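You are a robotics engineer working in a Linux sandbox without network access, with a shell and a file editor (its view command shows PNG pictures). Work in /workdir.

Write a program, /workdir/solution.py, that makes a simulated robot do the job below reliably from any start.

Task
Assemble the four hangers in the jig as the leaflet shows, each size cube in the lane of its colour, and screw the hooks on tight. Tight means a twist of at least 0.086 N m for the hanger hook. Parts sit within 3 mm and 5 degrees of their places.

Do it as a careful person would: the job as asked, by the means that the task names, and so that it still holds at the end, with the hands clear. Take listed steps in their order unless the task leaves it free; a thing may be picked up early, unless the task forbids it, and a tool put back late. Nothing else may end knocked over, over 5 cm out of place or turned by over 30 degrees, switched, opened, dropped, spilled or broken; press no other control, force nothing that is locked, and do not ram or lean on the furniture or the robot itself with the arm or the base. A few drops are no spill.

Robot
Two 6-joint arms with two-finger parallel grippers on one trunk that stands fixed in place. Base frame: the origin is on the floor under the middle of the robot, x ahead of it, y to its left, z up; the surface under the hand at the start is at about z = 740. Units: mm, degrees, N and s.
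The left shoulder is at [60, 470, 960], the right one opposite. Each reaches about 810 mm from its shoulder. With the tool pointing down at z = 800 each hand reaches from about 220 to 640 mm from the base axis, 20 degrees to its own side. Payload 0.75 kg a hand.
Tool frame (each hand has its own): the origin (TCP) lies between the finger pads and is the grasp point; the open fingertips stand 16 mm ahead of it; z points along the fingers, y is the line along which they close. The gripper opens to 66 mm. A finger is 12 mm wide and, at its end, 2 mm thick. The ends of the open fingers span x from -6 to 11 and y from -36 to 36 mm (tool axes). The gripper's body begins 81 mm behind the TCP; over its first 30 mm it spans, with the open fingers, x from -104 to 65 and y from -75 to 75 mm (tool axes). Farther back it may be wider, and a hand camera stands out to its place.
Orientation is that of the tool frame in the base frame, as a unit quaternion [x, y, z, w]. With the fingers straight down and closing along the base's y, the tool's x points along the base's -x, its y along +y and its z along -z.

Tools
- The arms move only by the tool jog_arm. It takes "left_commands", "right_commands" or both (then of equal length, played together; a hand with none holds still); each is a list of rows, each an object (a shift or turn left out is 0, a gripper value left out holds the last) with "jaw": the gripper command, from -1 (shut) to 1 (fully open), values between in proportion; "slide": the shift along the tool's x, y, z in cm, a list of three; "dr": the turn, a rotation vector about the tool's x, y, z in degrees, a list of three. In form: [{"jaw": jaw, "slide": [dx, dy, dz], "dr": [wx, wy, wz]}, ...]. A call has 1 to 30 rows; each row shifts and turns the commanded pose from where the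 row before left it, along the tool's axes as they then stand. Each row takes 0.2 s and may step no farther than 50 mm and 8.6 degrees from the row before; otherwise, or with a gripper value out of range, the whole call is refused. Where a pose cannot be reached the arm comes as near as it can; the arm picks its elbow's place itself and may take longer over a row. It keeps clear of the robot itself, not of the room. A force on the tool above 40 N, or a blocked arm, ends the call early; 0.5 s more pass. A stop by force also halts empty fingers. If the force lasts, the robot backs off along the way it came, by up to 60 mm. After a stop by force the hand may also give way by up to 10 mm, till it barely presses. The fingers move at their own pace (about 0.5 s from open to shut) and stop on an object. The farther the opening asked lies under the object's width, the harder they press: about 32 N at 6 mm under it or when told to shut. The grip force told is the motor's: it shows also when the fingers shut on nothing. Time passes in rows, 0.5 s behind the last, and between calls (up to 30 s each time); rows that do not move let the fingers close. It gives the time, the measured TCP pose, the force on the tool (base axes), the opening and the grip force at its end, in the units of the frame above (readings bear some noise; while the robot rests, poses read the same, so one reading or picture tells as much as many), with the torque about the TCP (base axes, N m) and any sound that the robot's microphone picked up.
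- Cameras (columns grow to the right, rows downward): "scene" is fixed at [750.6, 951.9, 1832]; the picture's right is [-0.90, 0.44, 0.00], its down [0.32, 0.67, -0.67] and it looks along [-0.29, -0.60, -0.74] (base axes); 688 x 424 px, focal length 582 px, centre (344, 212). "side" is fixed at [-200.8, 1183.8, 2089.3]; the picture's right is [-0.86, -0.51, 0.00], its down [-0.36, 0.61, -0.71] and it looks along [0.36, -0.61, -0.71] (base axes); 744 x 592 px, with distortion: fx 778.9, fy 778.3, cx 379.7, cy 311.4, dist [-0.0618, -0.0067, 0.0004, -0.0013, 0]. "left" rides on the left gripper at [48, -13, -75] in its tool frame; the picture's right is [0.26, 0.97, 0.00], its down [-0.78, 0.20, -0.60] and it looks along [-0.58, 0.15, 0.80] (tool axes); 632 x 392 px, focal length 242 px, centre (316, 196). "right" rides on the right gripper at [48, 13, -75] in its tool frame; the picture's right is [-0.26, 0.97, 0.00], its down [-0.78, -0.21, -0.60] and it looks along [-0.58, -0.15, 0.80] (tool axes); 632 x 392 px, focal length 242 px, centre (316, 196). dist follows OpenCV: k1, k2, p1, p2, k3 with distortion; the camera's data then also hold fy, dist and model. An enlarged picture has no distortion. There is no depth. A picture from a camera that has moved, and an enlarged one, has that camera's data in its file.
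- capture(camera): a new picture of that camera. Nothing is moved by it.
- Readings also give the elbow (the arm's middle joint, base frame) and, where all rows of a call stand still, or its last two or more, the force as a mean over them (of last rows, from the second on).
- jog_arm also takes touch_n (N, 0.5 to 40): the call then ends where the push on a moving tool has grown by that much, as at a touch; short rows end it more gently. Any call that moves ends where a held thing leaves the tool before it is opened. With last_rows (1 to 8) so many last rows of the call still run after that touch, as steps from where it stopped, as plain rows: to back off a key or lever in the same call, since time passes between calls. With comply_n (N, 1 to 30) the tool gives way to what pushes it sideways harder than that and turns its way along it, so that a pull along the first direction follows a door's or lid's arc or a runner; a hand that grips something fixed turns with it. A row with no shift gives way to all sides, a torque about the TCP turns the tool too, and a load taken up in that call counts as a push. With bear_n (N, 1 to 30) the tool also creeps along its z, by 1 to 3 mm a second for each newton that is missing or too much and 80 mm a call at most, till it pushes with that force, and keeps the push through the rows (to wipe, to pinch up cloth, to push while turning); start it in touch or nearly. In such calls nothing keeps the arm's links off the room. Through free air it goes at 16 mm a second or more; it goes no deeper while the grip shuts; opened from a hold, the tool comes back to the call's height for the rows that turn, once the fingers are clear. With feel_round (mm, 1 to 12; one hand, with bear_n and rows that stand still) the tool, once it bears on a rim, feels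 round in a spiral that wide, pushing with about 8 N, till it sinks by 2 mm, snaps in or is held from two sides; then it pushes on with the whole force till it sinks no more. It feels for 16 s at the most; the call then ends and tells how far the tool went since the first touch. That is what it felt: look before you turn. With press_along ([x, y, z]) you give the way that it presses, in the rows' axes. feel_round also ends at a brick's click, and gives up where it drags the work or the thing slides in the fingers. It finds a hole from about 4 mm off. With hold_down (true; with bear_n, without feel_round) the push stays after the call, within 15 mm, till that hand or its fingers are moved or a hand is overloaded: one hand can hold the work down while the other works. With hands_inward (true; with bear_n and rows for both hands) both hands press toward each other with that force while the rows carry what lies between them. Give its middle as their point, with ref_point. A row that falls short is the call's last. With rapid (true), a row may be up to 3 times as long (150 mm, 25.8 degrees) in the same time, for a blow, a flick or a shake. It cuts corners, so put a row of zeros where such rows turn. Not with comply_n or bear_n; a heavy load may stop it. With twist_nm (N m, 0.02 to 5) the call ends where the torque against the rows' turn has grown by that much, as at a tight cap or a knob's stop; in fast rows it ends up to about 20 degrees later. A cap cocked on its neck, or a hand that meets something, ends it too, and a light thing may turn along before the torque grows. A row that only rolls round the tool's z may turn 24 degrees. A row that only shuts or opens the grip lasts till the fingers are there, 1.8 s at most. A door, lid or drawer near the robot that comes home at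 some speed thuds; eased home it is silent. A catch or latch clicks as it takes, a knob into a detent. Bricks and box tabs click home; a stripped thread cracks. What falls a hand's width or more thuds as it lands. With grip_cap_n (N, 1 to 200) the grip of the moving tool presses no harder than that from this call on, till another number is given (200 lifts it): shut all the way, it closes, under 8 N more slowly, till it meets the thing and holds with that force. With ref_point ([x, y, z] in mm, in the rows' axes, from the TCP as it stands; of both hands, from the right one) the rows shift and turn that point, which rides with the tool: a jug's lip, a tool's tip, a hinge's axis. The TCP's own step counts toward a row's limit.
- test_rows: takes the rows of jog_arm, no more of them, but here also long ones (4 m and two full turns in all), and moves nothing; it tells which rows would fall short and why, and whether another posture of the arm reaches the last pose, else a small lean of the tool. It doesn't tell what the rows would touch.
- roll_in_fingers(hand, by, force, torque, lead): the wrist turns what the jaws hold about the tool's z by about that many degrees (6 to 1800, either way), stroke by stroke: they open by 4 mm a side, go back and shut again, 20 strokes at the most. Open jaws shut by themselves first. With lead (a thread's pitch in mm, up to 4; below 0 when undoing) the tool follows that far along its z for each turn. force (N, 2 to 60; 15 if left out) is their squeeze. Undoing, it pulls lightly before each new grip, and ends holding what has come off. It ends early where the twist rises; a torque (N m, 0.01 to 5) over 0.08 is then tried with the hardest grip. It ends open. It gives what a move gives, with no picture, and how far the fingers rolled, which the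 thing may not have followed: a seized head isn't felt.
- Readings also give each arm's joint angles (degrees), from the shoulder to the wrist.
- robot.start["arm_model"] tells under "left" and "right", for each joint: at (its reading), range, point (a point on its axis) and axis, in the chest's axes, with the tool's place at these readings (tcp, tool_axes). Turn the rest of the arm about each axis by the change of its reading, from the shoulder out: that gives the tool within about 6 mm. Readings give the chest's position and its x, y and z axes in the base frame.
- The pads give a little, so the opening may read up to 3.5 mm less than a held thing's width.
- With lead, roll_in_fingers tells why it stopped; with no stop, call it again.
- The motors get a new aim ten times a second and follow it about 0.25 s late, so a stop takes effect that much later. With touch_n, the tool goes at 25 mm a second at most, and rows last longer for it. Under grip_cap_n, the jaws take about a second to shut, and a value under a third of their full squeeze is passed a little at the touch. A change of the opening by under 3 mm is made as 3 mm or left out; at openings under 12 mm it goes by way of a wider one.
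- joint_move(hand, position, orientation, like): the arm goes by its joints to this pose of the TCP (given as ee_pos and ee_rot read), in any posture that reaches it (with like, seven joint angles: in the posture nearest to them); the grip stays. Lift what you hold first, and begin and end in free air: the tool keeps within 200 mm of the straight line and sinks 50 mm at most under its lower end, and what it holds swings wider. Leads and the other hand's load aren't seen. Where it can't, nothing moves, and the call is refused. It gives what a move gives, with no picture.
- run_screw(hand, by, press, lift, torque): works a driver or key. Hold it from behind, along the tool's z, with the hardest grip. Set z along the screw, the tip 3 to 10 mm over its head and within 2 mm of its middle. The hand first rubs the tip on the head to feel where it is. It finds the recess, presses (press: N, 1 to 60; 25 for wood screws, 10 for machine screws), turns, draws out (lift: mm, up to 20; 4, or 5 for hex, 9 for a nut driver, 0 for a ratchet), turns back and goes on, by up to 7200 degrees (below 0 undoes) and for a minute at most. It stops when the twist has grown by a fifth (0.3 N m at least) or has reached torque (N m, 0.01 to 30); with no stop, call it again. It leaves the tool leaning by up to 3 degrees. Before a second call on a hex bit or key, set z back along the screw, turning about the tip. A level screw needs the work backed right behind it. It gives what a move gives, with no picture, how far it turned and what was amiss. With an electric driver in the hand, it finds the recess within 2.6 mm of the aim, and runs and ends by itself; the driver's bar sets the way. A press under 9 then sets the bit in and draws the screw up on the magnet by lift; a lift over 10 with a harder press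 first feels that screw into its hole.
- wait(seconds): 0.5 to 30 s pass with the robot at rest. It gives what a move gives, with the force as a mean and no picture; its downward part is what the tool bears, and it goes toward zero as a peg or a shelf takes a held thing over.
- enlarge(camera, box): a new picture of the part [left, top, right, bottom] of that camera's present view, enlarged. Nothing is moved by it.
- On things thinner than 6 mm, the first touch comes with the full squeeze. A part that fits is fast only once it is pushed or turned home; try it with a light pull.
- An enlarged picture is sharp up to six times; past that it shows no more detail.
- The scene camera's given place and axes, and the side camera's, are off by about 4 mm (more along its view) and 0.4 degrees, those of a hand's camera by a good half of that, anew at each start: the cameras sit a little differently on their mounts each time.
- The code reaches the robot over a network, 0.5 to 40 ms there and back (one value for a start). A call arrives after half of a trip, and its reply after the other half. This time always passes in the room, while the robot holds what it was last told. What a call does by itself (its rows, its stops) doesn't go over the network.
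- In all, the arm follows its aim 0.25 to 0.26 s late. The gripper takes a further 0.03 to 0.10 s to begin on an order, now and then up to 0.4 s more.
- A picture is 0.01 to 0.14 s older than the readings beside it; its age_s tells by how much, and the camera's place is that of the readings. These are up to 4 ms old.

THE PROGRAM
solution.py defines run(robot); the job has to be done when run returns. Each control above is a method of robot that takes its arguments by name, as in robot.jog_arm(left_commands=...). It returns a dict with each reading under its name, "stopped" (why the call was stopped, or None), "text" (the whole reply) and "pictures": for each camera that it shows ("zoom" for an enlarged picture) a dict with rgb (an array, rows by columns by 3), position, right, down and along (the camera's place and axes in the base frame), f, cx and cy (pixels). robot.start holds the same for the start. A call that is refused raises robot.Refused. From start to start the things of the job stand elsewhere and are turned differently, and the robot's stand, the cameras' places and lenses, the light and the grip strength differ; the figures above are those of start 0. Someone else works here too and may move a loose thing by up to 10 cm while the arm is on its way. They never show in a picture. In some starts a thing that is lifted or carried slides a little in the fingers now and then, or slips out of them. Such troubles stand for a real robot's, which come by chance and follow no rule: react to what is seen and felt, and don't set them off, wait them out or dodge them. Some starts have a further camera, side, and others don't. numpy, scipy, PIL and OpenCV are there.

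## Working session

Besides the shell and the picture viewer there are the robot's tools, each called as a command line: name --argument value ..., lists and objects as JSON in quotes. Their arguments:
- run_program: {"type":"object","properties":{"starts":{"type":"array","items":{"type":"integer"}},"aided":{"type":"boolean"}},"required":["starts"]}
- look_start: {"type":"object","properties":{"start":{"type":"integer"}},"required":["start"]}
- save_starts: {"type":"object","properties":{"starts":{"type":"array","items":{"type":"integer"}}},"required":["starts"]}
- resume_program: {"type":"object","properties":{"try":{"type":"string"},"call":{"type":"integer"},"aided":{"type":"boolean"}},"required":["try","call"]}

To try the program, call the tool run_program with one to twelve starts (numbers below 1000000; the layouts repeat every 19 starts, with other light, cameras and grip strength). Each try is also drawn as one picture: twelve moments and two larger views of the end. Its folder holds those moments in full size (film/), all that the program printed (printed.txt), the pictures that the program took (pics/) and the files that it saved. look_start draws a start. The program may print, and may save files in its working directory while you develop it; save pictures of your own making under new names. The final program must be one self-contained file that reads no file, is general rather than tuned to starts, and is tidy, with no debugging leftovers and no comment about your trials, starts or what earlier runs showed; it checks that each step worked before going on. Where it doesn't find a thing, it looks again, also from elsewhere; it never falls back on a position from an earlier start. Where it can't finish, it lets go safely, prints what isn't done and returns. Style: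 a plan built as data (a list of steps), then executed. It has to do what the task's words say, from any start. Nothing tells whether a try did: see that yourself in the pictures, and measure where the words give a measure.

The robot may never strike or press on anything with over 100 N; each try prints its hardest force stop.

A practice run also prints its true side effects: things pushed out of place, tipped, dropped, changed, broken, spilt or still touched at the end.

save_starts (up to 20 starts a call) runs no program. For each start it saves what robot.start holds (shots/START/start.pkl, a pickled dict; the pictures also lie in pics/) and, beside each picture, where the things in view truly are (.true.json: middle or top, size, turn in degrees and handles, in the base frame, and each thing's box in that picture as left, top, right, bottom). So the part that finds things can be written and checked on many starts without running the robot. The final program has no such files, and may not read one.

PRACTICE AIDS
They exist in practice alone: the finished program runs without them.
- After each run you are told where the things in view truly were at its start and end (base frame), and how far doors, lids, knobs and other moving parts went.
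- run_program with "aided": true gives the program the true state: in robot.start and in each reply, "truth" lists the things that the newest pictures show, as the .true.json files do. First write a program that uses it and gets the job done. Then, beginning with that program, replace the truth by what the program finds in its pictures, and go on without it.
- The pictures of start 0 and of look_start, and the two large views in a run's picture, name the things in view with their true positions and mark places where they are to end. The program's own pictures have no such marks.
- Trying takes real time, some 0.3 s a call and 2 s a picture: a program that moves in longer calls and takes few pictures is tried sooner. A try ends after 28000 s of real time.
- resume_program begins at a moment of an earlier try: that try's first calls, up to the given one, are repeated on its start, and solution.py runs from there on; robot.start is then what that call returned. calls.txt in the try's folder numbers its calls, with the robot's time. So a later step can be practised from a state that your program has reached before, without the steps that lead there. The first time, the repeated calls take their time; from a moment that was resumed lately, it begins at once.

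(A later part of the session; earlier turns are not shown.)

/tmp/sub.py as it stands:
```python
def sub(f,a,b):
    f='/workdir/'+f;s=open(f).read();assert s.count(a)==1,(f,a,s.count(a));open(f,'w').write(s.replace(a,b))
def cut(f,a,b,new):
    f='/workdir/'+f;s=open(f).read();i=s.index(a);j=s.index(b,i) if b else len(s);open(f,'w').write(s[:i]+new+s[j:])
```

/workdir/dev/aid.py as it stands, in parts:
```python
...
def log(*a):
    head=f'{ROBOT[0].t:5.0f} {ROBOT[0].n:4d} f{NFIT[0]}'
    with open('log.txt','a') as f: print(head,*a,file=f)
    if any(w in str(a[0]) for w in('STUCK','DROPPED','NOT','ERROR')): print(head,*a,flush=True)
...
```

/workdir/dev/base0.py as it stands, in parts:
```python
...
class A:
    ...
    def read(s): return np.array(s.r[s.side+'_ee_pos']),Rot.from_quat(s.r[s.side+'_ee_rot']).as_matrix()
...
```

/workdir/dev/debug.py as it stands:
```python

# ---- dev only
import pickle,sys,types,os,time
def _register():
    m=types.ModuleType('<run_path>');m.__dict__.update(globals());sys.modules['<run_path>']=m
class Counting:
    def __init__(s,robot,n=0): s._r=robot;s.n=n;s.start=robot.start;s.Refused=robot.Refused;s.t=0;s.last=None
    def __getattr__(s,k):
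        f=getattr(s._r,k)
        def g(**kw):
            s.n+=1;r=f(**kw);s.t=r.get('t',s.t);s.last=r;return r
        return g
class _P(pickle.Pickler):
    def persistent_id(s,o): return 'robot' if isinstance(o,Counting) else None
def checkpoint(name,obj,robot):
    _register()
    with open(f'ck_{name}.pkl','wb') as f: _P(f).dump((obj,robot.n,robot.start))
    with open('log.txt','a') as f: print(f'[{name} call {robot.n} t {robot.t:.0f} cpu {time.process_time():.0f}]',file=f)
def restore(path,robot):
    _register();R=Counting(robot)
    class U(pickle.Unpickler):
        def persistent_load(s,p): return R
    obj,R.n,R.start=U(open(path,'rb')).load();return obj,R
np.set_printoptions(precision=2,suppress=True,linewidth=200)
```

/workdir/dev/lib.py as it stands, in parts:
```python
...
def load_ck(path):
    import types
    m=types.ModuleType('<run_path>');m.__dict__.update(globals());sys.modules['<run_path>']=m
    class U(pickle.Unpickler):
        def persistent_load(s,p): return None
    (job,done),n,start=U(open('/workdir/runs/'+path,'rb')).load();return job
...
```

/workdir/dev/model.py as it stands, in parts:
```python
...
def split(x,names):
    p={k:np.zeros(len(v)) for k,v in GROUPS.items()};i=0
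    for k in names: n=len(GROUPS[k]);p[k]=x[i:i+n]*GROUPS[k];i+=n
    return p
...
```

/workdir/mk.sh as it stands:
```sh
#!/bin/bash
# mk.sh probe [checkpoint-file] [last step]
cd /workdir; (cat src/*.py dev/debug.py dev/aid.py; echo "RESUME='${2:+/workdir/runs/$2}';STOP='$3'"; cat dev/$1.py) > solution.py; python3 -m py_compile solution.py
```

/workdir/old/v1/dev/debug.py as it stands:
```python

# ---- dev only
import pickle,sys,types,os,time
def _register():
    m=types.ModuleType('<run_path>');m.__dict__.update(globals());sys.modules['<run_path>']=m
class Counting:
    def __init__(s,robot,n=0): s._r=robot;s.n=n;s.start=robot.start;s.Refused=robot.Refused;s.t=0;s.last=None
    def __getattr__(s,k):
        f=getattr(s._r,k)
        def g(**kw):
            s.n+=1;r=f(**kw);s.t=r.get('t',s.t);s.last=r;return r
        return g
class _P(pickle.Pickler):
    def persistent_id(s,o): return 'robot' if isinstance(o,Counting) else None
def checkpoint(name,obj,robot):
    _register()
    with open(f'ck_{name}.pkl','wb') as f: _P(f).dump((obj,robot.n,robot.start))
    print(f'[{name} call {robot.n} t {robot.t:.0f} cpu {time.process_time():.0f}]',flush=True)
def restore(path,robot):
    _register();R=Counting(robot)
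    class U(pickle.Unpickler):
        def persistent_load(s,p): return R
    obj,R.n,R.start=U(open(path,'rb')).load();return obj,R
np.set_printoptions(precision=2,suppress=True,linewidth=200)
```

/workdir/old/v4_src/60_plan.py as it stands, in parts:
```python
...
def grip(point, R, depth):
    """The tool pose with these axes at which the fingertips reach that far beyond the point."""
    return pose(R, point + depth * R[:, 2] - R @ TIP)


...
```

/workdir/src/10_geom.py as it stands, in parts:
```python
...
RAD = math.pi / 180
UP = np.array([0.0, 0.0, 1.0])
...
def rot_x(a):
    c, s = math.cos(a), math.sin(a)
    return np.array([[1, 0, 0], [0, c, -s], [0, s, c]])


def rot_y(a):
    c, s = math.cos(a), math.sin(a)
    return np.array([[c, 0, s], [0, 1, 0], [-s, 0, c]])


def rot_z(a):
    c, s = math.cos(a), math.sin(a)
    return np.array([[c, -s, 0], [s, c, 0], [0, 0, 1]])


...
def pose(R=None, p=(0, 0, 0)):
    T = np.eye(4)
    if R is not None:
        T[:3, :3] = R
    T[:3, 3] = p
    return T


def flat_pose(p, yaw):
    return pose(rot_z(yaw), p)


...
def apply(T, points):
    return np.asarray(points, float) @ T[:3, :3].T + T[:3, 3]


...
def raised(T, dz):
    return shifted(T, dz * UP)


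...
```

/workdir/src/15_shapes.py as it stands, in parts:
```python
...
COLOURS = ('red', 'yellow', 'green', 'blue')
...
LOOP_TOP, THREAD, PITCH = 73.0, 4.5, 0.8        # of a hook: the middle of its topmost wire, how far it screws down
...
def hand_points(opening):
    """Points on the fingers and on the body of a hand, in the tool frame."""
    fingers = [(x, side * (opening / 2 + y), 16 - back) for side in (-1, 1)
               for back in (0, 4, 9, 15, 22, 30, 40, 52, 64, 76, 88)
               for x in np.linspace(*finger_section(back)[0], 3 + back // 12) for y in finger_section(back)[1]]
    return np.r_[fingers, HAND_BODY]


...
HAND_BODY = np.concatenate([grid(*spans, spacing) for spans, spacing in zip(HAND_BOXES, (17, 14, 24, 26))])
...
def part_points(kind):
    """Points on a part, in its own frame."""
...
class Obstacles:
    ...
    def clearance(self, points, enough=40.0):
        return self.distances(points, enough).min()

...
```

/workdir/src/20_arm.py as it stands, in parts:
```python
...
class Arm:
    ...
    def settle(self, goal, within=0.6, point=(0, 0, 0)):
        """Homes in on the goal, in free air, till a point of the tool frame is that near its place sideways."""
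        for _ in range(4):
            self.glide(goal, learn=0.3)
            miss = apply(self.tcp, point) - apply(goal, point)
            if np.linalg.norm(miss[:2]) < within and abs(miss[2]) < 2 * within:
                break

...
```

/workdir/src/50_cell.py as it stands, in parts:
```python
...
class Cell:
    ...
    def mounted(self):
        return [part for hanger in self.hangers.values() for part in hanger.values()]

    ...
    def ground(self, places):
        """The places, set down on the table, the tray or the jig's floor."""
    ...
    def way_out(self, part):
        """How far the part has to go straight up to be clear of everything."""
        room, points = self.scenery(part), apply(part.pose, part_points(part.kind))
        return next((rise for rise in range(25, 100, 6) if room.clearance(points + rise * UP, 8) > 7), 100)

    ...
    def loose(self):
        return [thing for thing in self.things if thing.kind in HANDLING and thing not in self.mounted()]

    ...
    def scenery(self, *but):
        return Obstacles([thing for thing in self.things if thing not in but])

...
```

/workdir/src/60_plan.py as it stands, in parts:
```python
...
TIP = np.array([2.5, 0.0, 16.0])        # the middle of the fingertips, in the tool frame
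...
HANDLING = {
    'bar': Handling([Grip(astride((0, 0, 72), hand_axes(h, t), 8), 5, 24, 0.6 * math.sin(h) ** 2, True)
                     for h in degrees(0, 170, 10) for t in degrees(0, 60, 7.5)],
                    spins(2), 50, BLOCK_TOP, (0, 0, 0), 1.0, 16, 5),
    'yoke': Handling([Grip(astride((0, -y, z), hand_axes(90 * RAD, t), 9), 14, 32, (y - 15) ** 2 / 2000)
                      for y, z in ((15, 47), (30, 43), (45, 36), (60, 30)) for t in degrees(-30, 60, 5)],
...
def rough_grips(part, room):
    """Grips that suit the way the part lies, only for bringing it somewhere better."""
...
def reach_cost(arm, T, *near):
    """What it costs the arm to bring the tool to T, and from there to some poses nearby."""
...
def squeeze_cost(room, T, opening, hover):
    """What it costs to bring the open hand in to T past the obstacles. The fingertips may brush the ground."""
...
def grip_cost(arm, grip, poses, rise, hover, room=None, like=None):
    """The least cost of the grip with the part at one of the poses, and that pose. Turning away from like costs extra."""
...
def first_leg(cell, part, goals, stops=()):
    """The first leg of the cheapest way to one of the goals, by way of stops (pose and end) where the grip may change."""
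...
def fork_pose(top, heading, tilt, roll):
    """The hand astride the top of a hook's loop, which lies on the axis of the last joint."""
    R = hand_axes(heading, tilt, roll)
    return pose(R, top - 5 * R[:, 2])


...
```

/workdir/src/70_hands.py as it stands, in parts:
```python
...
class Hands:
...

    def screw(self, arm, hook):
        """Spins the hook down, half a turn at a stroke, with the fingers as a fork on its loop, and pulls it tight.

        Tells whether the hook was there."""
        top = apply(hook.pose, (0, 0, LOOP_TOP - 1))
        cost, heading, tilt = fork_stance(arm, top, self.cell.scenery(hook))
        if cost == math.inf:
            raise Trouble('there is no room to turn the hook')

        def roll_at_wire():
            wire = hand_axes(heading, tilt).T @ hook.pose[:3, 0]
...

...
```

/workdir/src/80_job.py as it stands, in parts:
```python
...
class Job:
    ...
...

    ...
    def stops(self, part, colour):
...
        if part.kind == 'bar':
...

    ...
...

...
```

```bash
            wire = hand_axes(heading, tilt).T @ hook.pose[:3, 0]
            return wrap(math.atan2(wire[1], wire[0]), math.pi)

        self.come_to(arm, fork_pose(top, heading, tilt, roll_at_wire()), 40, 35)
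        if not self.eyes.measure(arm, hook, (1, 1, 0.7, 1.5, 1.5, 8)):
            return False
        roll, seat, twist = roll_at_wire(), hook.pose, 0.0
        log('   fork', round(cost, 2), round(heading / RAD), round(tilt / RAD), round(roll / RAD))
        for stroke in range(26):
            if stroke % 4 == 0:
                sunk = min(self.turns[hook] * PITCH + 0.6, THREAD)
                arm.settle(fork_pose(apply(seat, (0, 0, LOOP_TOP - sunk)), heading, tilt, roll), 1.0, TIP)
            arm.jaws(FORK)
            start = arm.q[5]
            free = self.roll(arm, math.pi / 2 - roll, twist_nm=0.12)
            twist = arm.twist
            if not free or stroke > 12:
                log('   stroke', stroke, free, round(arm.q[5] / RAD), round(twist, 2), arm.opening, arm.force)
            if not free or twist > 0.12:
                twist = self.tighten(arm)
            roll += (arm.q[5] - start) * arm.sense
            self.turns[hook] += (arm.q[5] - start) * arm.sense / (2 * math.pi)
            hook.pose = flat_pose(seat[:3, 3], math.atan2(-arm.tcp[0, 1], arm.tcp[1, 1]))
            arm.jaws(66)
            if twist > TIGHT:
                break
            if roll > math.pi / 2 - 0.1:
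                self.roll(arm, -math.pi)
                roll -= math.pi
        self.withdraw(arm, 35)
        log('   turns', self.turns[hook], 'twist', twist)
        if twist <= TIGHT or self.turns[hook] < 0.85 * THREAD / PITCH:
            raise Trouble('the hook does not get tight' if twist <= TIGHT else 'the hook sticks before it is down')
        hook.pose = raised(hook.pose, -THREAD)
        return True

''')
sub(H,"""        self.cell, self.eyes = cell, eyes
""","""        self.cell, self.eyes = cell, eyes
        self.turns = defaultdict(float)     # by which each hook has been screwed on
""")
sub('src/10_geom.py',"from dataclasses import dataclass\n","from collections import defaultdict\nfrom dataclasses import dataclass\n")
EOF
python3 /tmp/e1.py
cat > src/80_job.py <<'EOF'


# ---------------------------------------------------------------- the job

class Job:
    """The things that the steps of the plan do."""

    HEIGHTS = {'bar': 0, 'yoke': BAR_TOP, 'cube': YOKE_TOP + 8, 'hook': CUBE_TOP}

    def __init__(self, robot):
        self.cell = Cell(robot)
        self.eyes = Eyes(self.cell)
        self.hands = Hands(self.cell, self.eyes)

    def place(self, kind, colour):
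        return self.cell.jig.pose @ pose(p=(LANES[colour], 0, self.HEIGHTS[kind]))

    def goals(self, kind, colour):
        return [self.place(kind, colour) @ A for A in (spins(24) if kind == 'hook' else HANDLING[kind].alike)]

    def far_first(self, arm):
        return sorted(COLOURS, key=lambda colour: -np.linalg.norm(self.place('bar', colour)[:3, 3] - arm.shoulder))

    def loose(self, kind, colour):
        return [part for part in self.cell.loose() if part.kind == kind and part.colour in ('', colour)]

    def bring_jig_in_reach(self):
        """Turns the jig a little, if the right arm cannot work well in its far lane."""
        arm, jig = self.cell.right, self.cell.jig
        pivot = apply(jig.pose, (0, -77 * np.sign(apply(inv(jig.pose), arm.shoulder)[1]), 0))
        turned = wrap(yaw_of(jig.pose) - self.cell.jig_yaw)
        costs = {angle: far_lane_cost(arm, turned_about(jig.pose, pivot, angle)) + abs(angle) / (12 * RAD) + 0.8 * (angle != 0)
                 for angle in np.array([0, -8, 8, -12, 12, -16, 16, -19, 19]) * RAD if not angle or abs(turned + angle) < 20 * RAD}
        angle = min(costs, key=costs.get)
        log('jig costs', np.array(list(costs.values())))
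        if angle:
            self.hands.swing_jig(arm, pivot, angle)
            self.eyes.measure_jig()

    def stops(self, part, colour):
        """Places where the part can change grip on its way."""
        stops = [(T, 'ground') for T in resting_places(self.cell, part)] if part.kind in ('cube', 'hook') else [
            (T, 'air') for T in meeting_places()]
        if part.kind == 'bar':
            stops += [(self.place('bar', other), 'slot') for other in COLOURS if other != colour and not self.cell.hangers[other]]
        return stops

    def choose(self, kind, colour):
        """The part to bring next, and its first leg. One that is held or lies astray goes first, unless it is buried."""
        cell, goals = self.cell, self.goals(kind, colour)
        parts = self.loose(kind, colour)
        for part in parts:
            part.pose = cell.rested(part)
        held = [part for part in parts if any(arm.load is part for arm in cell.arms)]
        free = [part for part in parts if not cell.buried(part)]
        for group in [held] if held else [[part for part in free if part.astray], free, parts]:
            legs = [(first_leg(cell, part, goals), part) for part in group]
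            if not any(leg and leg.cost < 4 for leg, _ in legs):
                legs = [(first_leg(cell, part, goals, self.stops(part, colour)), part) for part in group]
            if any(leg for leg, _ in legs):
                return min((pair for pair in legs if pair[0]), key=lambda pair: pair[0].cost)
        raise Trouble(f'no grip takes the {kind} to its place')

    def seat(self, part, colour):
        """If the part sits in its place in that lane, its ideal pose there; else None."""
        goals = [raised(T, THREAD * (part.kind == 'hook')) for T in self.goals(part.kind, colour)]
        goal = min(goals, key=lambda T: gap(T, part.pose)[1])
        distance, angle = gap(goal, part.pose)
        return goal if distance < 6 and angle < HANDLING[part.kind].skew * RAD else None

    def carry(self, leg, part, hanger):
        """Does one leg, and looks whether the part has stayed where it was left."""
        self.hands.take(leg, part)
        if leg.end == 'air':
            return self.hands.hold_out(leg.arm, leg.goal)
        if leg.end == 'ground':
            self.hands.set_down(leg.arm, leg.goal)
        else:
            self.hands.mount(leg.arm, leg.goal, hanger)
            part.pose = raised(part.pose, THREAD * (part.kind == 'hook'))
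        turn = 2 if leg.grip.fine else 8
        if not self.eyes.measure(leg.arm, part, (1.5, 1.5, 1.5, 1.5, 1.5, turn)):
            log('   NOT THERE')
            self.eyes.lose(part)

    def fit(self, kind, colour):
        """Brings a part of that kind to its place on the hanger in the lane of that colour."""
        cell, hanger = self.cell, self.cell.hangers[colour]
        for _ in range(7):
            for part in self.loose(kind, colour):
                if (seat := self.seat(part, colour)) is not None:
                    part.pose, part.astray, hanger[kind] = seat, False, part
            if kind in hanger:
                return
            if not self.loose(kind, colour):
                self.eyes.seek(kind, colour, cell.jig.place)
                continue
            leg, part = self.choose(kind, colour)
            log(f'{kind} {colour}: {leg.arm.side} from {leg.start[:3, 3]} to {leg.goal[:3, 3]} {leg.end} tilt', round(math.acos(-(leg.start @ leg.grip.pose)[2, 2]) / RAD), round(math.acos(-(leg.goal @ leg.grip.pose)[2, 2]) / RAD), 'cost', round(leg.cost, 2), '' if leg.grip.fine else f'ROUGH {apply(leg.grip.pose, TIP)} {leg.grip.width}')
            self.carry(leg, part, hanger)
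        raise Trouble(f'the {kind} does not stay in its place')

    def tighten(self, colour):
        """Screws the hook of that lane on tight. If it has come off, it is set on again."""
        hanger = self.cell.hangers[colour]
        self.fit('hook', colour)
        if not self.hands.screw(self.cell.right, hanger['hook']):
            self.eyes.lose(hanger.pop('hook'))
            raise Trouble('the hook was not on its stud')

    def free_hands(self):
        for arm in self.cell.arms:
            if arm.load:
                self.hands.put_back(arm)

    def recover(self):
        """After trouble, sets down what is still held and makes sure of the jig."""
        self.free_hands()
        if self.cell.unknown not in self.cell.things:
            self.eyes.measure_jig()

    def park(self):
        self.free_hands()
        for arm in sorted(self.cell.arms, key=lambda arm: abs(arm.tcp[1, 3])):
            self.cell.park(arm)


# ---------------------------------------------------------------- the plan

ATTEMPTS = 7


@dataclass
class Step:
    what: str
    act: Callable
    lane: str = ''      # the colour of the hanger that it works on; without one, all later steps depend on it


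def preparation(job):
    return [Step('find the jig and calibrate the arms on it', job.cell.calibrate),
            Step('find the parts', job.eyes.survey),
            Step('bring the jig within reach', job.bring_jig_in_reach)]


def assembly(job):
    """The steps of the leaflet: all bars, all yokes, all size cubes, then the hooks. Each arm works towards itself."""
    steps = []
    for kind, arm in (('bar', job.cell.left), ('yoke', job.cell.right), ('cube', job.cell.left), ('hook', job.cell.right)):
        for colour in job.far_first(arm):
            steps.append(Step(f'fit the {kind} in the {colour} lane', partial(job.fit, kind, colour), colour))
            if kind == 'hook':
                steps.append(Step(f'screw the hook tight in the {colour} lane', partial(job.tighten, colour), colour))
    return steps


def attempt(job, act, recover=True):
    """Tries something till it works, and tells whether it did."""
    for count in range(ATTEMPTS):
        try:
            if count and recover:
                job.recover()
            act()
            return True
        except (Trouble, job.cell.robot.Refused, ValueError) as trouble:
            print(f'trouble: {trouble}')
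            log('TROUBLE', trouble); trouble_hook(job, trouble, count)
    return False


def execute(job, steps):
    """Does the steps in order, but for those that depend on one that failed. Gives the steps that are not done."""
    undone = []
    for step in steps:
        if any(failed.lane in ('', step.lane) for failed in undone):
            undone.append(step)
        elif not attempt(job, step.act):
            undone.append(step)
            attempt(job, job.free_hands, recover=False)
    return undone


def run(robot):
    job = Job(robot)
    undone = [step.what for step in execute(job, preparation(job))]
    undone += ['assemble the hangers'] if undone else [step.what for step in execute(job, assembly(job))]
    if not attempt(job, job.park, recover=False):
        undone.append('clear the hands away')
    print('\n'.join(f'not done: {what}' for what in undone) or 'done: four hangers assembled, hooks tight')
EOF
cat > /tmp/e2.py <<'EOF'
exec(open('/tmp/sub.py').read())
sub('src/10_geom.py',"from functools import lru_cache\nfrom itertools import islice, product\n","from functools import lru_cache, partial\nfrom itertools import islice, product\nfrom typing import Callable\n")
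sub('src/50_cell.py',"""        self.jig = self.bench = None
""","""        self.jig = self.bench = None
        self.jig_yaw = 0.0      # as it was found
""")
sub('src/50_cell.py',"""        self.things.append(self.jig)
""","""        self.jig_yaw = yaw_of(self.jig.pose)
        self.things.append(self.jig)
""")
EOF
python3 /tmp/e2.py
cat > dev/full.py <<'EOF'
# dev: whole pipeline with checkpoints; INJECT = {kind: share of the carry at which the jaws open}
STATE={}
def short(step):
    w=step.what.split()
    return {'find':'calibrate' if w[2]=='jig' else 'survey','bring':'jig'}.get(w[0]) or ('screw' if w[0]=='screw' else w[2])+'_'+step.lane
def upgrade(job):
    C=job.cell
    if not hasattr(C,'jig_yaw'): C.jig_yaw=yaw_of(C.jig.pose)
    if not hasattr(job.hands,'turns'): job.hands.turns=defaultdict(float)
    for A in C.arms:
        if not hasattr(A,'range'): A.range=A.limits-A.SPARE
        if not hasattr(A,'grip'): A.grip=A.source=None
def trouble_hook(job,e,count):
    import traceback
    robot=ROBOT[0]
    if not isinstance(e,Trouble): log('ERROR',traceback.format_exc())
    scene(robot,min(job.cell.arms,key=lambda A:A.tcp[2,3]).tcp[:3,3]-30*UP,3)
    checkpoint(f"{STATE['name']}_t{count}",(job,STATE['done']),robot)
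def injector(job,plan):
    import random
    C=job.cell;travel=Cell.travel;rnd=random.Random(int(ROBOT[0].n)+len(plan))
    def bad(self,arm,goal):
        key=STATE['name']
        if arm.load and key in plan:
            share=plan.pop(key);path=self.route(arm,goal);arm.wish=arm.q.copy();arm.drift[:]=0
            rows=arm.rows(path[:max(1,int(len(path)*share))]);rows[-1]=dict(rows[-1],jaw=arm.grip.opening/33-1)
            try: arm.play(rows+[{}]*2)
            except Trouble as e: pass
            arm.slipped=True;log('DROPPED',arm.load.kind,(arm.tcp@arm.hold)[:3,3]);raise Trouble('injected drop')
        travel(self,arm,goal)
    Cell.travel=bad
def run(robot):
    if RESUME:
        (job,done),robot=restore(RESUME,robot);ROBOT[0]=robot;upgrade(job)
    else: robot=ROBOT[0]=Counting(robot);job=Job(robot);done=[]
    stop,*drops=STOP.split(',');STATE['done']=done
    if drops: injector(job,{d.split('=')[0]:float(d.split('=')[1]) for d in drops})
    failed=set();first=RESUME and '_t' in RESUME.split('/')[-1]
    for stage in(preparation,assembly):
        for step in stage(job):
            name=STATE['name']=short(step)
            if name in done or step.lane in failed: continue
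            if stop and name.startswith(stop): return
            if first: first=False;attempt(job,job.recover,False)
            if execute(job,[step]):
                print('FAILED',name);log('FAILED',name);failed.add(step.lane)
                if not step.lane or drops: return
                continue
            done.append(name);checkpoint(name,(job,done),robot)
    attempt(job,job.park,False)
    scene(robot,job.cell.jig.place+60*UP,4)
    print('END t',robot.t,'failed',failed)
EOF
sed -i "s/('TROUBLE','STUCK','DRAW','NOT')/('STUCK','DROPPED','NOT','ERROR')/" dev/aid.py
./mk.sh full && python3 -m pyflakes solution.py 2>&1 | head; sed -n 1,40p dev/lib.py | cut -c1-200; grep "^\[" runs/036_start11/log.txt | tr '\n' ' '
```

```text
python3.13: No module named pyflakes
import glob,pickle,json,sys,time,os
from PIL import Image
for _f in sorted(glob.glob('/workdir/src/*.py')): exec(compile(open(_f).read(),_f,'exec'))
np.set_printoptions(precision=2,suppress=True,linewidth=180)
def loadpic(p):
    c=json.load(open(p[:-4]+'.json'));c['rgb']=np.array(Image.open(p).convert('RGB'));return c
def overlay(view,items,scale=1,gamma=1):
    im=cv2.resize((255*(view.rgb[...,::-1]/255)**gamma).astype(np.uint8),None,fx=scale,fy=scale,interpolation=cv2.INTER_CUBIC)
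    for it in items:
        pieces,T=it[:2];col=it[2] if len(it)>2 else (255,0,255)
        P,n,o=outline(view,pieces,T,5/scale);P=P[~Obstacles([view.fingers]).hide(view.eye,apply(T,P))]
        for p in view.project(apply(T,P)): cv2.circle(im,tuple(np.round((p+.5)*scale-.5).astype(int)),0 if scale<2 else 1,col,-1)
    return im
def sheet(ims,out,cols=3):
    ims=list(ims);h=max(i.shape[0] for i in ims);w=max(i.shape[1] for i in ims)
    S=np.zeros((h*((len(ims)+cols-1)//cols),w*cols,3),np.uint8)
    for k,i in enumerate(ims): S[k//cols*h:k//cols*h+i.shape[0],k%cols*w:k%cols*w+i.shape[1]]=i
    cv2.imwrite(out,S)
def view_of(s):
    return View(dict(rgb=s['rgb'],f=s['f'],cx=s['c'][0],cy=s['c'][1]),s['pose'],Thing('f',s['tcp'],pieces=finger_pieces(s['opening']+(1.5 if 1<s['opening']<17 else 0))))
def shots(run): return pickle.load(open(f'/workdir/runs/{run}/shots.pkl','rb'))
def rectify(v,T,xs,ys,res=.5):
    X,Y=np.meshgrid(np.arange(*xs,res),np.arange(*ys,res));P=apply(T,np.stack([X,Y,0*X],-1))
    im=sample(v.rgb,v.project(P));im[v.depth(P)<10]=0;return im[::-1,:,::-1].astype(np.uint8).copy()
def ticks(im,xs,ys,res,step=10):
    H=im.shape[0]
    for x in range(int(math.ceil(xs[0]/step))*step,int(xs[1]),step):
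        for y in range(int(math.ceil(ys[0]/step))*step,int(ys[1]),step):
            p=(int(round((x-xs[0])/res)),H-1-int(round((y-ys[0])/res)));cv2.circle(im,p,1,(255,0,255) if x%50 or y%50 else (255,255,0),-1)
            if x%50==0 and y%50==0: cv2.putText(im,f'{x},{y}',(p[0]+2,p[1]-2),0,.35,(255,0,0),1)
    return im
def shape_fit(sets,make,p0,names=None,spread=(3,1,3,3,4,3),rounds=3,show=True):
    """sets: list of (list of sights, H) ; make(p)->pieces. Joint fit of shape parameters and one nudge per set."""
    p=np.array(p0,float)
    for it in range(rounds):
        rowsA=[];rowsb=[];xs=[];info=[]
        for k,(sights,H) in enumerate(sets):
            pcs=[q.moved(H) for q in make(p)];f=track(sights,pcs,spread);xs.append(f.nudge);info.append(f)
            for s in sights:
                v=s.view;T=nudged(s.pose,f.nudge)
[calibrate call 42 t 87 cpu 5] [survey call 64 t 114 cpu 9] [jig call 64 t 114 cpu 9] [bar_blue call 113 t 170 cpu 14] [bar_green_t0 call 171 t 234 cpu 20] [bar_green call 234 t 307 cpu 26] [bar_yellow call 305 t 376 cpu 34] [bar_red call 351 t 431 cpu 39] [yoke_blue call 393 t 495 cpu 43] [yoke_green call 428 t 545 cpu 47] [yoke_yellow call 464 t 595 cpu 51] [yoke_red call 499 t 634 cpu 55] [cube_blue call 576 t 750 cpu 65] [cube_green call 602 t 790 cpu 66] [cube_yellow call 633 t 833 cpu 68] [cube_red call 660 t 882 cpu 71] [hook_blue call 703 t 931 cpu 76] [screw_blue call 776 t 1048 cpu 76] [hook_green call 815 t 1096 cpu 82] [screw_green call 897 t 1237 cpu 83] [hook_yellow_t0 call 1029 t 1363 cpu 92] [hook_yellow call 1085 t 1433 cpu 97] [screw_yellow call 1153 t 1549 cpu 98] [hook_red_t0 call 1231 t 1630 cpu 108] [hook_red call 1282 t 1686 cpu 115] [screw_red call 1353 t 1802 cpu 116] [park call 1354 t 1806 cpu 116] 
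```

```bash
cd /workdir && cat > /tmp/e3.py <<'EOF'
exec(open('/tmp/sub.py').read())
H='src/70_hands.py'
sub(H,"self.turns = defaultdict(float)     # by which each hook has been screwed on","self.turns = dict.fromkeys(COLOURS, 0.0)        # by which each lane's hook has been screwed on")
sub('src/10_geom.py',"from collections import defaultdict\n","")
sub(H,"def screw(self, arm, hook):","def screw(self, arm, hook, lane):")
sub(H,"""        roll, seat, twist = roll_at_wire(), hook.pose, 0.0
""","""        roll, seat, twist = roll_at_wire(), raised(hook.pose, self.sunk(lane)), 0.0
""")
sub(H,"""                sunk = min(self.turns[hook] * PITCH + 0.6, THREAD)
                arm.settle(fork_pose(apply(seat, (0, 0, LOOP_TOP - sunk)), heading, tilt, roll), 1.0, TIP)
""","""                arm.settle(fork_pose(apply(seat, (0, 0, LOOP_TOP - self.sunk(lane) - 0.4)), heading, tilt, roll), 1.0, TIP)
""")
sub(H,"self.turns[hook] += (arm","self.turns[lane] += (arm")
sub(H,"hook.pose = flat_pose(seat[:3, 3], math","hook.pose = flat_pose(seat[:3, 3] - self.sunk(lane) * UP, math")
sub(H,"log('   turns', self.turns[hook],","log('   turns', self.turns[lane],")
sub(H,"self.turns[hook] < 0.85 * THREAD / PITCH","self.sunk(lane) < 0.85 * THREAD")
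sub(H,"""        hook.pose = raised(hook.pose, -THREAD)
""","")
sub(H,"""    def screw(""","""    def sunk(self, lane):
        return min(self.turns[lane] * PITCH, THREAD)

    def screw(""")
sub('src/80_job.py',"hanger['hook']):","hanger['hook'], colour):")
sub('dev/full.py',"defaultdict(float)","dict.fromkeys(COLOURS,0.)")
EOF
python3 /tmp/e3.py; ./mk.sh full 036_start11/ck_bar_blue.pkl "yoke,bar_green=0.6,bar_yellow=0.95"
```

```text
(no output)
```

resume_program --try "036_start11" --call 113 --aided true

```text
start 11: the program crashed; ended at 183 s after 5 calls; force stops 0; side effects: none; picture: runs/039_start11/film.png
truly, at the start (base frame, mm): hanger jig middle [465.0, -20.0, 771.0], turned -90.0 degrees; hanger bar middle [435.0, 283.0, 799.0], turned -90.0 degrees; hanger yoke middle [435.0, -323.0, 781.0], turned -90.0 degrees; red size cube middle [310.0, 180.0, 760.0], turned -45.0 degrees; hanger bar middle [490.0, 283.0, 799.0], turned -90.0 degrees; hanger yoke middle [490.0, -323.0, 781.0], turned -90.0 degrees; yellow size cube middle [329.0, 325.0, 760.0], turned -43.0 degrees; hanger bar middle [545.0, 283.0, 799.0], turned -90.0 degrees; hanger yoke middle [545.0, -323.0, 781.0], turned -90.0 degrees; green size cube middle [372.0, 448.0, 748.0], turned 163.0 degrees; hanger bar middle [600.0, 283.0, 799.0], turned -90.0 degrees; hanger yoke middle [600.0, -323.0, 781.0], turned -90.0 degrees; blue size cube middle [313.0, 279.0, 760.0], turned 8.0 degrees; hanger hook middle [355.0, -225.0, 789.0], turned 0.0 degrees; hanger hook middle [355.0, -293.0, 789.0], turned 0.0 degrees; hanger hook middle [355.0, -361.0, 789.0], turned 0.0 degrees
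truly, at the end (base frame, mm): hanger jig middle [465.0, -20.0, 771.0], turned -90.0 degrees; hanger bar middle [435.0, 283.0, 799.0], turned -90.0 degrees; hanger yoke middle [435.0, -323.0, 781.0], turned -90.0 degrees; red size cube middle [310.0, 180.0, 760.0], turned -45.0 degrees; hanger bar middle [490.0, 283.0, 799.0], turned -90.0 degrees; hanger yoke middle [490.0, -323.0, 781.0], turned -90.0 degrees; yellow size cube middle [329.0, 325.0, 760.0], turned -43.0 degrees; hanger bar middle [545.0, 283.0, 799.0], turned -90.0 degrees; hanger yoke middle [545.0, -323.0, 781.0], turned -90.0 degrees; green size cube middle [372.0, 448.0, 748.0], turned 163.0 degrees; hanger bar middle [570.0, -21.0, 813.0], turned -90.0 degrees; hanger yoke middle [600.0, -323.0, 781.0], turned -90.0 degrees; blue size cube middle [313.0, 279.0, 760.0], turned 8.0 degrees; hanger hook middle [355.0, -225.0, 789.0], turned 0.0 degrees; hanger hook middle [355.0, -293.0, 789.0], turned 0.0 degrees; hanger hook middle [355.0, -361.0, 789.0], turned 0.0 degrees
Traceback (most recent call last):
  File "solution.py", line 2557, in run
    if execute(job,[step]):
       ~~~~~~~^^^^^^^^^^^^
  File "solution.py", line 2437, in execute
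    elif not attempt(job, step.act):
             ~~~~~~~^^^^^^^^^^^^^^^
  File "solution.py", line 2423, in attempt
    act()
    ~~~^^
  File "solution.py", line 2360, in fit
    self.carry(leg, part, hanger)
    ~~~~~~~~~~^^^^^^^^^^^^^^^^^^^
  File "solution.py", line 2333, in carry
    self.hands.take(leg, part)
    ~~~~~~~~~~~~~~~^^^^^^^^^^^
  File "solution.py", line 1977, in take
    T = self.approach(leg, part)
  File "solution.py", line 1960, in approach
    if not self.eyes.measure(arm, part, (doubt, doubt, height, lean, lean, turn)):
           ~~~~~~~~~~~~~~~~~^^^^^^^^^^^^^^^^^^^^^^^^^^^^^^^^^^^^^^^^^^^^^^^^^^^^^
  File "solution.py", line 1801, in measure
    log('   measure', part.kind, fit.nudge[:3], fit.nudge[3:] / RAD, round(fit.share, 2), fit.sought, 'FLIP' * (gap(T, part.pose)[1] > 2))
                                                                                                      ~~~~~~~^~~~~~~~~~~~~~~~~~~~~~~~~~~~
TypeError: can't multiply sequence by non-int of type 'numpy.bool'
```

```bash
cd /workdir && sed -i "s/'FLIP' \* (gap(T, part.pose)\[1\] > 2)/'FLIP' * bool(gap(T, part.pose)[1] > 2)/" src/65_eyes.py && cat > /tmp/t1.py <<'EOF'
exec(open('/workdir/dev/lib.py').read())
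job=load_ck('036_start11/ck_bar_red.pkl');C=job.cell
for A in C.arms: A.range=A.limits-A.SPARE;A.grip=None
def tryit(kind,colour,R,p):
    part=[t for t in job.loose(kind,colour)][0];old=part.pose
    T=pose(R,p);T=raised(T,C.ground(T[None,:3,3])[0,2]-apply(T,part_points(kind))[:,2].min());part.pose=T;part.astray=True
    t=time.time();st=job.stops(part,colour);t1=time.time()
    leg=first_leg(C,part,job.goals(kind,colour),st)
    print(kind,p,len(st),'t',round(t1-t,1),round(time.time()-t1,1),leg and (leg.arm.side,leg.end,round(leg.cost,2),leg.grip.fine,leg.grip.width,apply(leg.grip.pose,TIP),leg.goal[:3,3],leg.goal[:3,2],leg.rise))
    part.pose=old;part.astray=False
tryit('yoke','blue',rot_z(.2)@rot_y(math.pi/2),(280,-200,0))
tryit('yoke','blue',rot_z(0)@rot_y(-math.pi/2),(320,0,0))
tryit('hook','blue',rot_z(.2)@rot_x(-94.6*RAD),(290,-200,0))
tryit('hook','blue',rot_z(2.2)@rot_x(94.6*RAD),(300,-100,0))
tryit('hook','blue',rot_z(4.2)@rot_x(94.6*RAD),(535,-20,0))
tryit('cube','blue',rot_z(.6)@rot_x(90*RAD),(535,-20,0))
tryit('cube','blue',rot_z(.6),(699,300,0))
C.hangers['red']={}
tryit('bar','red',rot_z(0)@rot_y(93*RAD),(270,0,0))
EOF
python3 /tmp/t1.py
```

```text
yoke (280, -200, 0) 36 t 0.0 5.0 None
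yoke (320, 0, 0) 36 t 0.0 5.4 ('left', 'air', np.float64(5.49), False, 23, array([-3.38, 20.61, 43.74]), array([400.,   0., 910.]), array([-0.29, -0.5 ,  0.82]), 25)
hook (290, -200, 0) 160 t 1.0 5.1 ('right', 'place', np.float64(4.75), True, 13, array([0.  , 2.17, 6.75]), array([573.87, -18.92, 852.2 ]), array([0., 0., 1.]), 25)
hook (300, -100, 0) 160 t 1.0 4.8 None
hook (535, -20, 0) 160 t 0.9 4.9 None
cube (535, -20, 0) 90 t 0.1 16.5 None
cube (699, 300, 0) 30 t 0.0 5.1 ('left', 'ground', np.float64(5.87), True, 16, array([ 2.01,  0.  , -2.87]), array([282.58, -16.8 , 748.  ]), array([0., 0., 1.]), 25)
bar (270, 0, 0) 36 t 0.0 24.0 ('left', 'air', np.float64(4.11), False, 12, array([  5., -25.,   6.]), array([400.,   0., 910.]), array([ 0.41, -0.71,  0.57]), 37)
```

```bash
cd /workdir && cat > /tmp/t2.py <<'EOF'
exec(open('/tmp/t1.py').read().split("tryit('yoke'")[0])
def dbg(kind,colour,R,p):
    part=[t for t in job.loose(kind,colour)][0];old=part.pose
    T=pose(R,p);T=raised(T,C.ground(T[None,:3,3])[0,2]-apply(T,part_points(kind))[:,2].min());part.pose=T
    room=C.scenery(part);rise=C.way_out(part);G=rough_grips(part,room);how=HANDLING[kind]
    r=np.array([grip_cost(a,g,[T],rise,how.hover)[0] for a in C.arms for g in G]);s=np.array([grip_cost(a,g,[T],rise,how.hover,room)[0] for a in C.arms for g in G])
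    print(kind,p,'rise',rise,'clear',room.clearance(apply(T,part_points(kind))+2*UP),'rough',len(G),'reach',np.isfinite(r).sum(),'free',np.isfinite(s).reshape(2,-1).sum(1),np.sort(s)[:4])
    part.pose=old
dbg('yoke','blue',rot_z(.2)@rot_y(math.pi/2),(280,-200,0))
dbg('hook','blue',rot_z(2.2)@rot_x(94.6*RAD),(300,-100,0))
dbg('hook','blue',rot_z(4.2)@rot_x(94.6*RAD),(535,-20,0))
dbg('cube','blue',rot_z(.6)@rot_x(90*RAD),(535,-20,0))
EOF
python3 /tmp/t2.py
```

```text
yoke (280, -200, 0) rise 25 clear -10.0 rough 0 reach 0 free [0 0] []
hook (300, -100, 0) rise 49 clear -8.158717122795906 rough 0 reach 0 free [0 0] []
hook (535, -20, 0) rise 97 clear -5.786580161984489 rough 2 reach 0 free [0 0] [inf inf inf inf]
cube (535, -20, 0) rise 25 clear 2.0 rough 35 reach 10 free [0 0] [inf inf inf inf]
```

```bash
cd /workdir && cat > /tmp/t2.py <<'EOF'
exec(open('/tmp/t1.py').read().split("tryit('yoke'")[0])
def dbg(kind,colour,R,p):
    part=[t for t in job.loose(kind,colour)][0];old=part.pose
    T=pose(R,p);T=raised(T,C.ground(T[None,:3,3])[0,2]-apply(T,part_points(kind))[:,2].min());part.pose=T
    room=C.scenery(part);rise=C.way_out(part);G=rough_grips(part,room);how=HANDLING[kind]
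    print(C.jig.pose[:3,3],[t.place for t in C.mounted()])
    for g in G:
        X=T@g.pose;P=apply(X,hand_points(g.opening))
        print(X[:3,2],X[:3,0],[round(reach_cost(a,X),1) for a in C.arms],round(room.clearance(P[-len(HAND_BODY):]),1),round(room.clearance(P[:-len(HAND_BODY)]+5*UP),1),round(squeeze_cost(room,X,g.opening,50),1))
    part.pose=old
dbg('cube','blue',rot_z(.6)@rot_x(90*RAD),(535,-20,0))
EOF
python3 /tmp/t2.py | head -24
```

```text
[468.87 -19.11 766.2 ] [array([363.87, -19.3 , 766.2 ]), array([433.87, -19.17, 766.2 ]), array([503.87, -19.05, 766.2 ]), array([573.87, -18.92, 766.2 ])]
[ 0.5   0.   -0.87] [ 0.87 -0.    0.5 ] [inf, 0.5] 4.7 5.9 inf
[ 0.26 -0.   -0.97] [ 0.97 -0.    0.26] [inf, inf] 1.3 9.6 inf
[-0.26 -0.   -0.97] [ 0.97 -0.   -0.26] [inf, inf] 4.6 6.9 inf
[ 0.71 -0.   -0.71] [-0.71 -0.   -0.71] [1.8, 0.3] 0.3 6.9 inf
[ 0.26 -0.   -0.97] [-0.97  0.   -0.26] [inf, inf] 0.6 8.3 inf
[-0.  0. -1.] [-1.  0. -0.] [inf, inf] 3.1 6.0 inf
[ 0.48  0.13 -0.87] [0.84 0.22 0.5 ] [inf, 0.1] 1.2 5.8 inf
[ 0.25  0.07 -0.97] [0.93 0.25 0.26] [inf, inf] 3.8 6.7 inf
[ 0.  0. -1.] [ 0.97  0.26 -0.  ] [inf, inf] 0.7 6.0 inf
[-0.25 -0.07 -0.97] [ 0.93  0.25 -0.26] [inf, inf] 6.4 6.9 0.9
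[-0.48 -0.13 -0.87] [ 0.84  0.22 -0.5 ] [inf, inf] 4.2 6.2 inf
[ 0.25  0.07 -0.97] [-0.93 -0.25 -0.26] [inf, inf] 3.9 6.9 inf
[ 0.  0. -1.] [-0.97 -0.26  0.  ] [inf, inf] 2.2 6.0 inf
[ 0.22  0.13 -0.97] [0.84 0.48 0.26] [inf, 3.1] 2.9 0.8 inf
[ 0. -0. -1.] [0.87 0.5  0.  ] [inf, inf] 2.0 3.1 inf
[-0.22 -0.13 -0.97] [ 0.84  0.48 -0.26] [inf, inf] 2.7 1.8 inf
[ 0.43  0.25 -0.87] [-0.75 -0.43 -0.5 ] [inf, 0.1] 5.5 1.4 inf
[ 0.22  0.13 -0.97] [-0.84 -0.48 -0.26] [inf, inf] 0.7 1.8 inf
[ 0. -0. -1.] [-0.87 -0.5  -0.  ] [inf, inf] 0.5 4.2 inf
[-0.22 -0.13 -0.97] [-0.84 -0.48  0.26] [inf, inf] 1.3 0.5 inf
[-0.    0.5  -0.87] [0.   0.87 0.5 ] [inf, 0.7] 11.8 0.8 inf
[-0.18  0.18 -0.97] [ 0.68 -0.68 -0.26] [inf, inf] 1.8 0.5 inf
[-0.22  0.13 -0.97] [-0.84  0.48  0.26] [inf, inf] 2.1 0.5 inf
```

```bash
cd /workdir && for f in runs/0[2-3]*/log.txt; do grep -H -B4 -E "TROUBLE.*(left the tool|slipped out)" $f | sed 's/  */ /g;s/runs\///;s/.log.txt//' | cut -c1-130; done | grep -v -E "^03[78]" | grep -v tour | head -50; grep -l SLID runs/03[0-6]*/log.txt | tr '\n' ' '
```

```text
032_start0- 554 430 f250 cube red: left from [381.17 469.77 748.04] to [352.62 -44.08 844.2 ] tilt 10 10 cost 1.53
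032_start0- 566 434 f251 measure cube [-0.01 -0.74 -2.8 ] [-0.15 -0.1 0.38] 0.86 153
032_start0- 568 436 f252 measure cube [-0.24 -0.9 -0.58] [-0.03 -0.04 -0.05] 0.84 95
032_start0- 572 440 f256 hold cube [-0.75 0.78 1.04] [-0.95 0.31 0.37] 0.8 0.81 204 15.4 
032_start0: 576 441 f256 TROUBLE cube_red the left arm was stopped: stopped in row 14 (left hand): the held thing left the tool; t
032_start0-[cube_red_t0 call 442 t 576 cpu 42]
032_start0- 588 449 f259 spot cube red [464.84 346.52 760. ] 417.41176650486887 [-0. -0. 1.]
032_start0: 588 449 f259 TROUBLE cube_red the cube slipped out of the fingers
--
032_start0- 1052 789 f326 peck [ 0. -0.75] [-1.51 0.45 -2.7 ] [-1.4 2.5 5.4]
032_start0- 1054 792 f326 peck [ 0. -0.75] [-0.6 0.52 -2.75] [-0.4 3.9 3.5]
032_start0- 1054 792 f326 TROUBLE hook_yellow the hook does not go on
032_start0-[hook_yellow_t0 call 793 t 1054 cpu 57]
032_start0: 1059 796 f326 TROUBLE hook_yellow the right arm was stopped: stopped in row 9 (right hand): the held thing left the to
--
032_start0- 1184 854 f527 spot hook [545. 384. 752.] 0.66 43
032_start0- 1186 856 f533 spot hook [482. 384. 752.] 0.52 93
032_start0- 1195 860 f551 spot hook [437. 381. 752.] 0.53 137
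032_start0- 1200 862 f558 spot hook [437. 381. 752.] 0.58 92
032_start0: 1200 862 f558 TROUBLE hook_yellow the hook slipped out of the fingers
032_start9- 356 292 f207 bar blue: left from [381.03 183.07 752.75] to [ 311.03 -111.68 766.2 ] tilt 22 23 cost 1.6
032_start9- 367 297 f208 measure bar [ 0.65 1.27 -1.52] [-0.08 -0.29 -0.23] 0.68 489
032_start9- 369 300 f209 measure bar [-0.6 3.1 3. ] [-0.06 0.13 -0.12] 0.7 538
032_start9- 372 305 f213 hold bar [-0.03 1.92 -1.12] [0.66 0.35 0.21] 0.69 0.7 390 3.5 
032_start9: 375 306 f213 TROUBLE bar_blue the left arm was stopped: stopped in row 7 (left hand): the held thing left the tool; th
036_start1- 629 486 f261 cube red: left from [339.38 363.07 760. ] to [311.16 -17.14 844.2 ] tilt 5 5 cost 1.51
036_start1- 639 490 f262 measure cube [ 0.2 -0.56 -0.22] [-0.02 0.04 -0.32] 0.85 146
036_start1- 641 492 f263 measure cube [-0.07 -0.01 -0.07] [-0.02 0.04 -0.05] 0.85 149
036_start1- 645 496 f267 hold cube [0.34 0.02 0.31] [-0.15 0.18 -0.13] 0.76 0.76 201 15.3 
036_start1: 648 497 f267 TROUBLE cube_red the left arm was stopped: stopped in row 14 (left hand): the held thing left the tool; t
036_start1-[cube_red_t0 call 498 t 648 cpu 50]
036_start1- 656 505 f270 spot cube red [327.19 46.43 774.2 ] 577.2275307078526 [0. 0. 1.]
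036_start1: 656 505 f270 TROUBLE cube_red the cube slipped out of the fingers
036_start14-[yoke_yellow call 332 t 430 cpu 38]
036_start14- 430 332 f182 yoke green: right from [ 501.66 -419.05 752.06] to [395.66 -91.04 778.2 ] tilt 0 0 cost 1.5
036_start14- 436 336 f183 measure yoke [ 0.84 -0.22 -0.52] [ 0.04 -0.1 0.07] 0.77 437
036_start14- 438 339 f184 measure yoke [-0.31 0.3 -0.48] [0.06 0.09 0.06] 0.81 455
036_start14: 444 345 f184 TROUBLE yoke_green the right arm was stopped: stopped in row 5 (right hand): the held thing left the too
036_start14-[yoke_green_t0 call 346 t 444 cpu 39]
036_start14- 451 352 f185 spot yoke [ 501.41 -419.37 751.95] 0.84 149
036_start14: 451 352 f185 TROUBLE yoke_green the yoke slipped out of the fingers
runs/031_start9/log.txt runs/032_start0/log.txt runs/032_start2/log.txt runs/032_start3/log.txt runs/032_start5/log.txt runs/032_start6/log.txt runs/032_start9/log.txt runs/033_start6/log.txt runs/034_start6/log.txt runs/034_start9/log.txt runs/035_start6/log.txt runs/036_start1/log.txt runs/036_start11/log.txt runs/036_start12/log.txt runs/036_start14/log.txt runs/036_start15/log.txt runs/036_start4/log.txt 
```

```bash
cd /workdir && grep -h SLID runs/03[0-6]*/log.txt | awk '{print $5}' | sort | uniq -c; for r in runs/036_*; do echo $r $(grep -c SLID $r/log.txt) $(grep -c " from \[" $r/log.txt); done; for r in runs/03[0-5]*; do [ -f $r/log.txt ] && echo $r $(grep -c SLID $r/log.txt) $(grep -c " from \[" $r/log.txt); done | tr '\n' ';'
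```

```text
     93 bar
     17 cube
      4 hook
     24 yoke
runs/036_start1 5 15
runs/036_start11 5 21
runs/036_start12 4 21
runs/036_start14 4 19
runs/036_start15 5 13
runs/036_start4 4 13
runs/031_start9 9 5;runs/032_start0 10 17;runs/032_start2 10 20;runs/032_start3 3 20;runs/032_start5 3 15;runs/032_start6 39 1;runs/032_start9 14 6;runs/033_start6 6 6;runs/034_start6 12 11;runs/034_start9 1 4;runs/035_start6 4 8;
```

```bash
cd /workdir && ./mk.sh full 036_start11/ck_bar_blue.pkl "yoke,bar_green=0.6,bar_yellow=0.95"
```

```text
(no output)
```

resume_program --try "036_start11" --call 113 --aided true

```text
start 11: the program ran to its end; ended at 584 s after 257 calls; force stops 0; side effects: none; picture: runs/040_start11/film.png
truly, at the start (base frame, mm): hanger jig middle [465.0, -20.0, 771.0], turned -90.0 degrees; hanger bar middle [435.0, 283.0, 799.0], turned -90.0 degrees; hanger yoke middle [435.0, -323.0, 781.0], turned -90.0 degrees; red size cube middle [310.0, 180.0, 760.0], turned -45.0 degrees; hanger bar middle [490.0, 283.0, 799.0], turned -90.0 degrees; hanger yoke middle [490.0, -323.0, 781.0], turned -90.0 degrees; yellow size cube middle [329.0, 325.0, 760.0], turned -43.0 degrees; hanger bar middle [545.0, 283.0, 799.0], turned -90.0 degrees; hanger yoke middle [545.0, -323.0, 781.0], turned -90.0 degrees; green size cube middle [372.0, 448.0, 748.0], turned 163.0 degrees; hanger bar middle [600.0, 283.0, 799.0], turned -90.0 degrees; hanger yoke middle [600.0, -323.0, 781.0], turned -90.0 degrees; blue size cube middle [313.0, 279.0, 760.0], turned 8.0 degrees; hanger hook middle [355.0, -225.0, 789.0], turned 0.0 degrees; hanger hook middle [355.0, -293.0, 789.0], turned 0.0 degrees; hanger hook middle [355.0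, -361.0, 789.0], turned 0.0 degrees
truly, at the end (base frame, mm): hanger jig middle [465.0, -20.0, 771.0], turned -90.0 degrees; hanger bar middle [500.0, -21.0, 813.0], turned -90.0 degrees; hanger yoke middle [435.0, -323.0, 781.0], turned -90.0 degrees; red size cube middle [310.0, 180.0, 760.0], turned -45.0 degrees; hanger bar middle [360.0, -20.0, 813.0], turned -90.0 degrees; hanger yoke middle [490.0, -323.0, 781.0], turned -90.0 degrees; yellow size cube middle [329.0, 325.0, 760.0], turned -43.0 degrees; hanger bar middle [430.0, -19.0, 813.0], turned -90.0 degrees; hanger yoke middle [545.0, -323.0, 781.0], turned -90.0 degrees; green size cube middle [372.0, 448.0, 748.0], turned 163.0 degrees; hanger bar middle [570.0, -21.0, 813.0], turned -90.0 degrees; hanger yoke middle [600.0, -323.0, 781.0], turned -90.0 degrees; blue size cube middle [313.0, 279.0, 760.0], turned 8.0 degrees; hanger hook middle [355.0, -225.0, 789.0], turned 0.0 degrees; hanger hook middle [355.0, -293.0, 789.0], turned 0.0 degrees; hanger hook middle [355.0, -361.0, 789.0], turned 0.0 degrees
  195  128 f6 DROPPED bar [526.06 108.51 905.41]
trouble: injected drop
trouble: the bar slipped out of the fingers
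  341  221 f58 DROPPED bar [433.37 -24.12 852.74]
trouble: injected drop
trouble: the bar slipped out of the fingers
```

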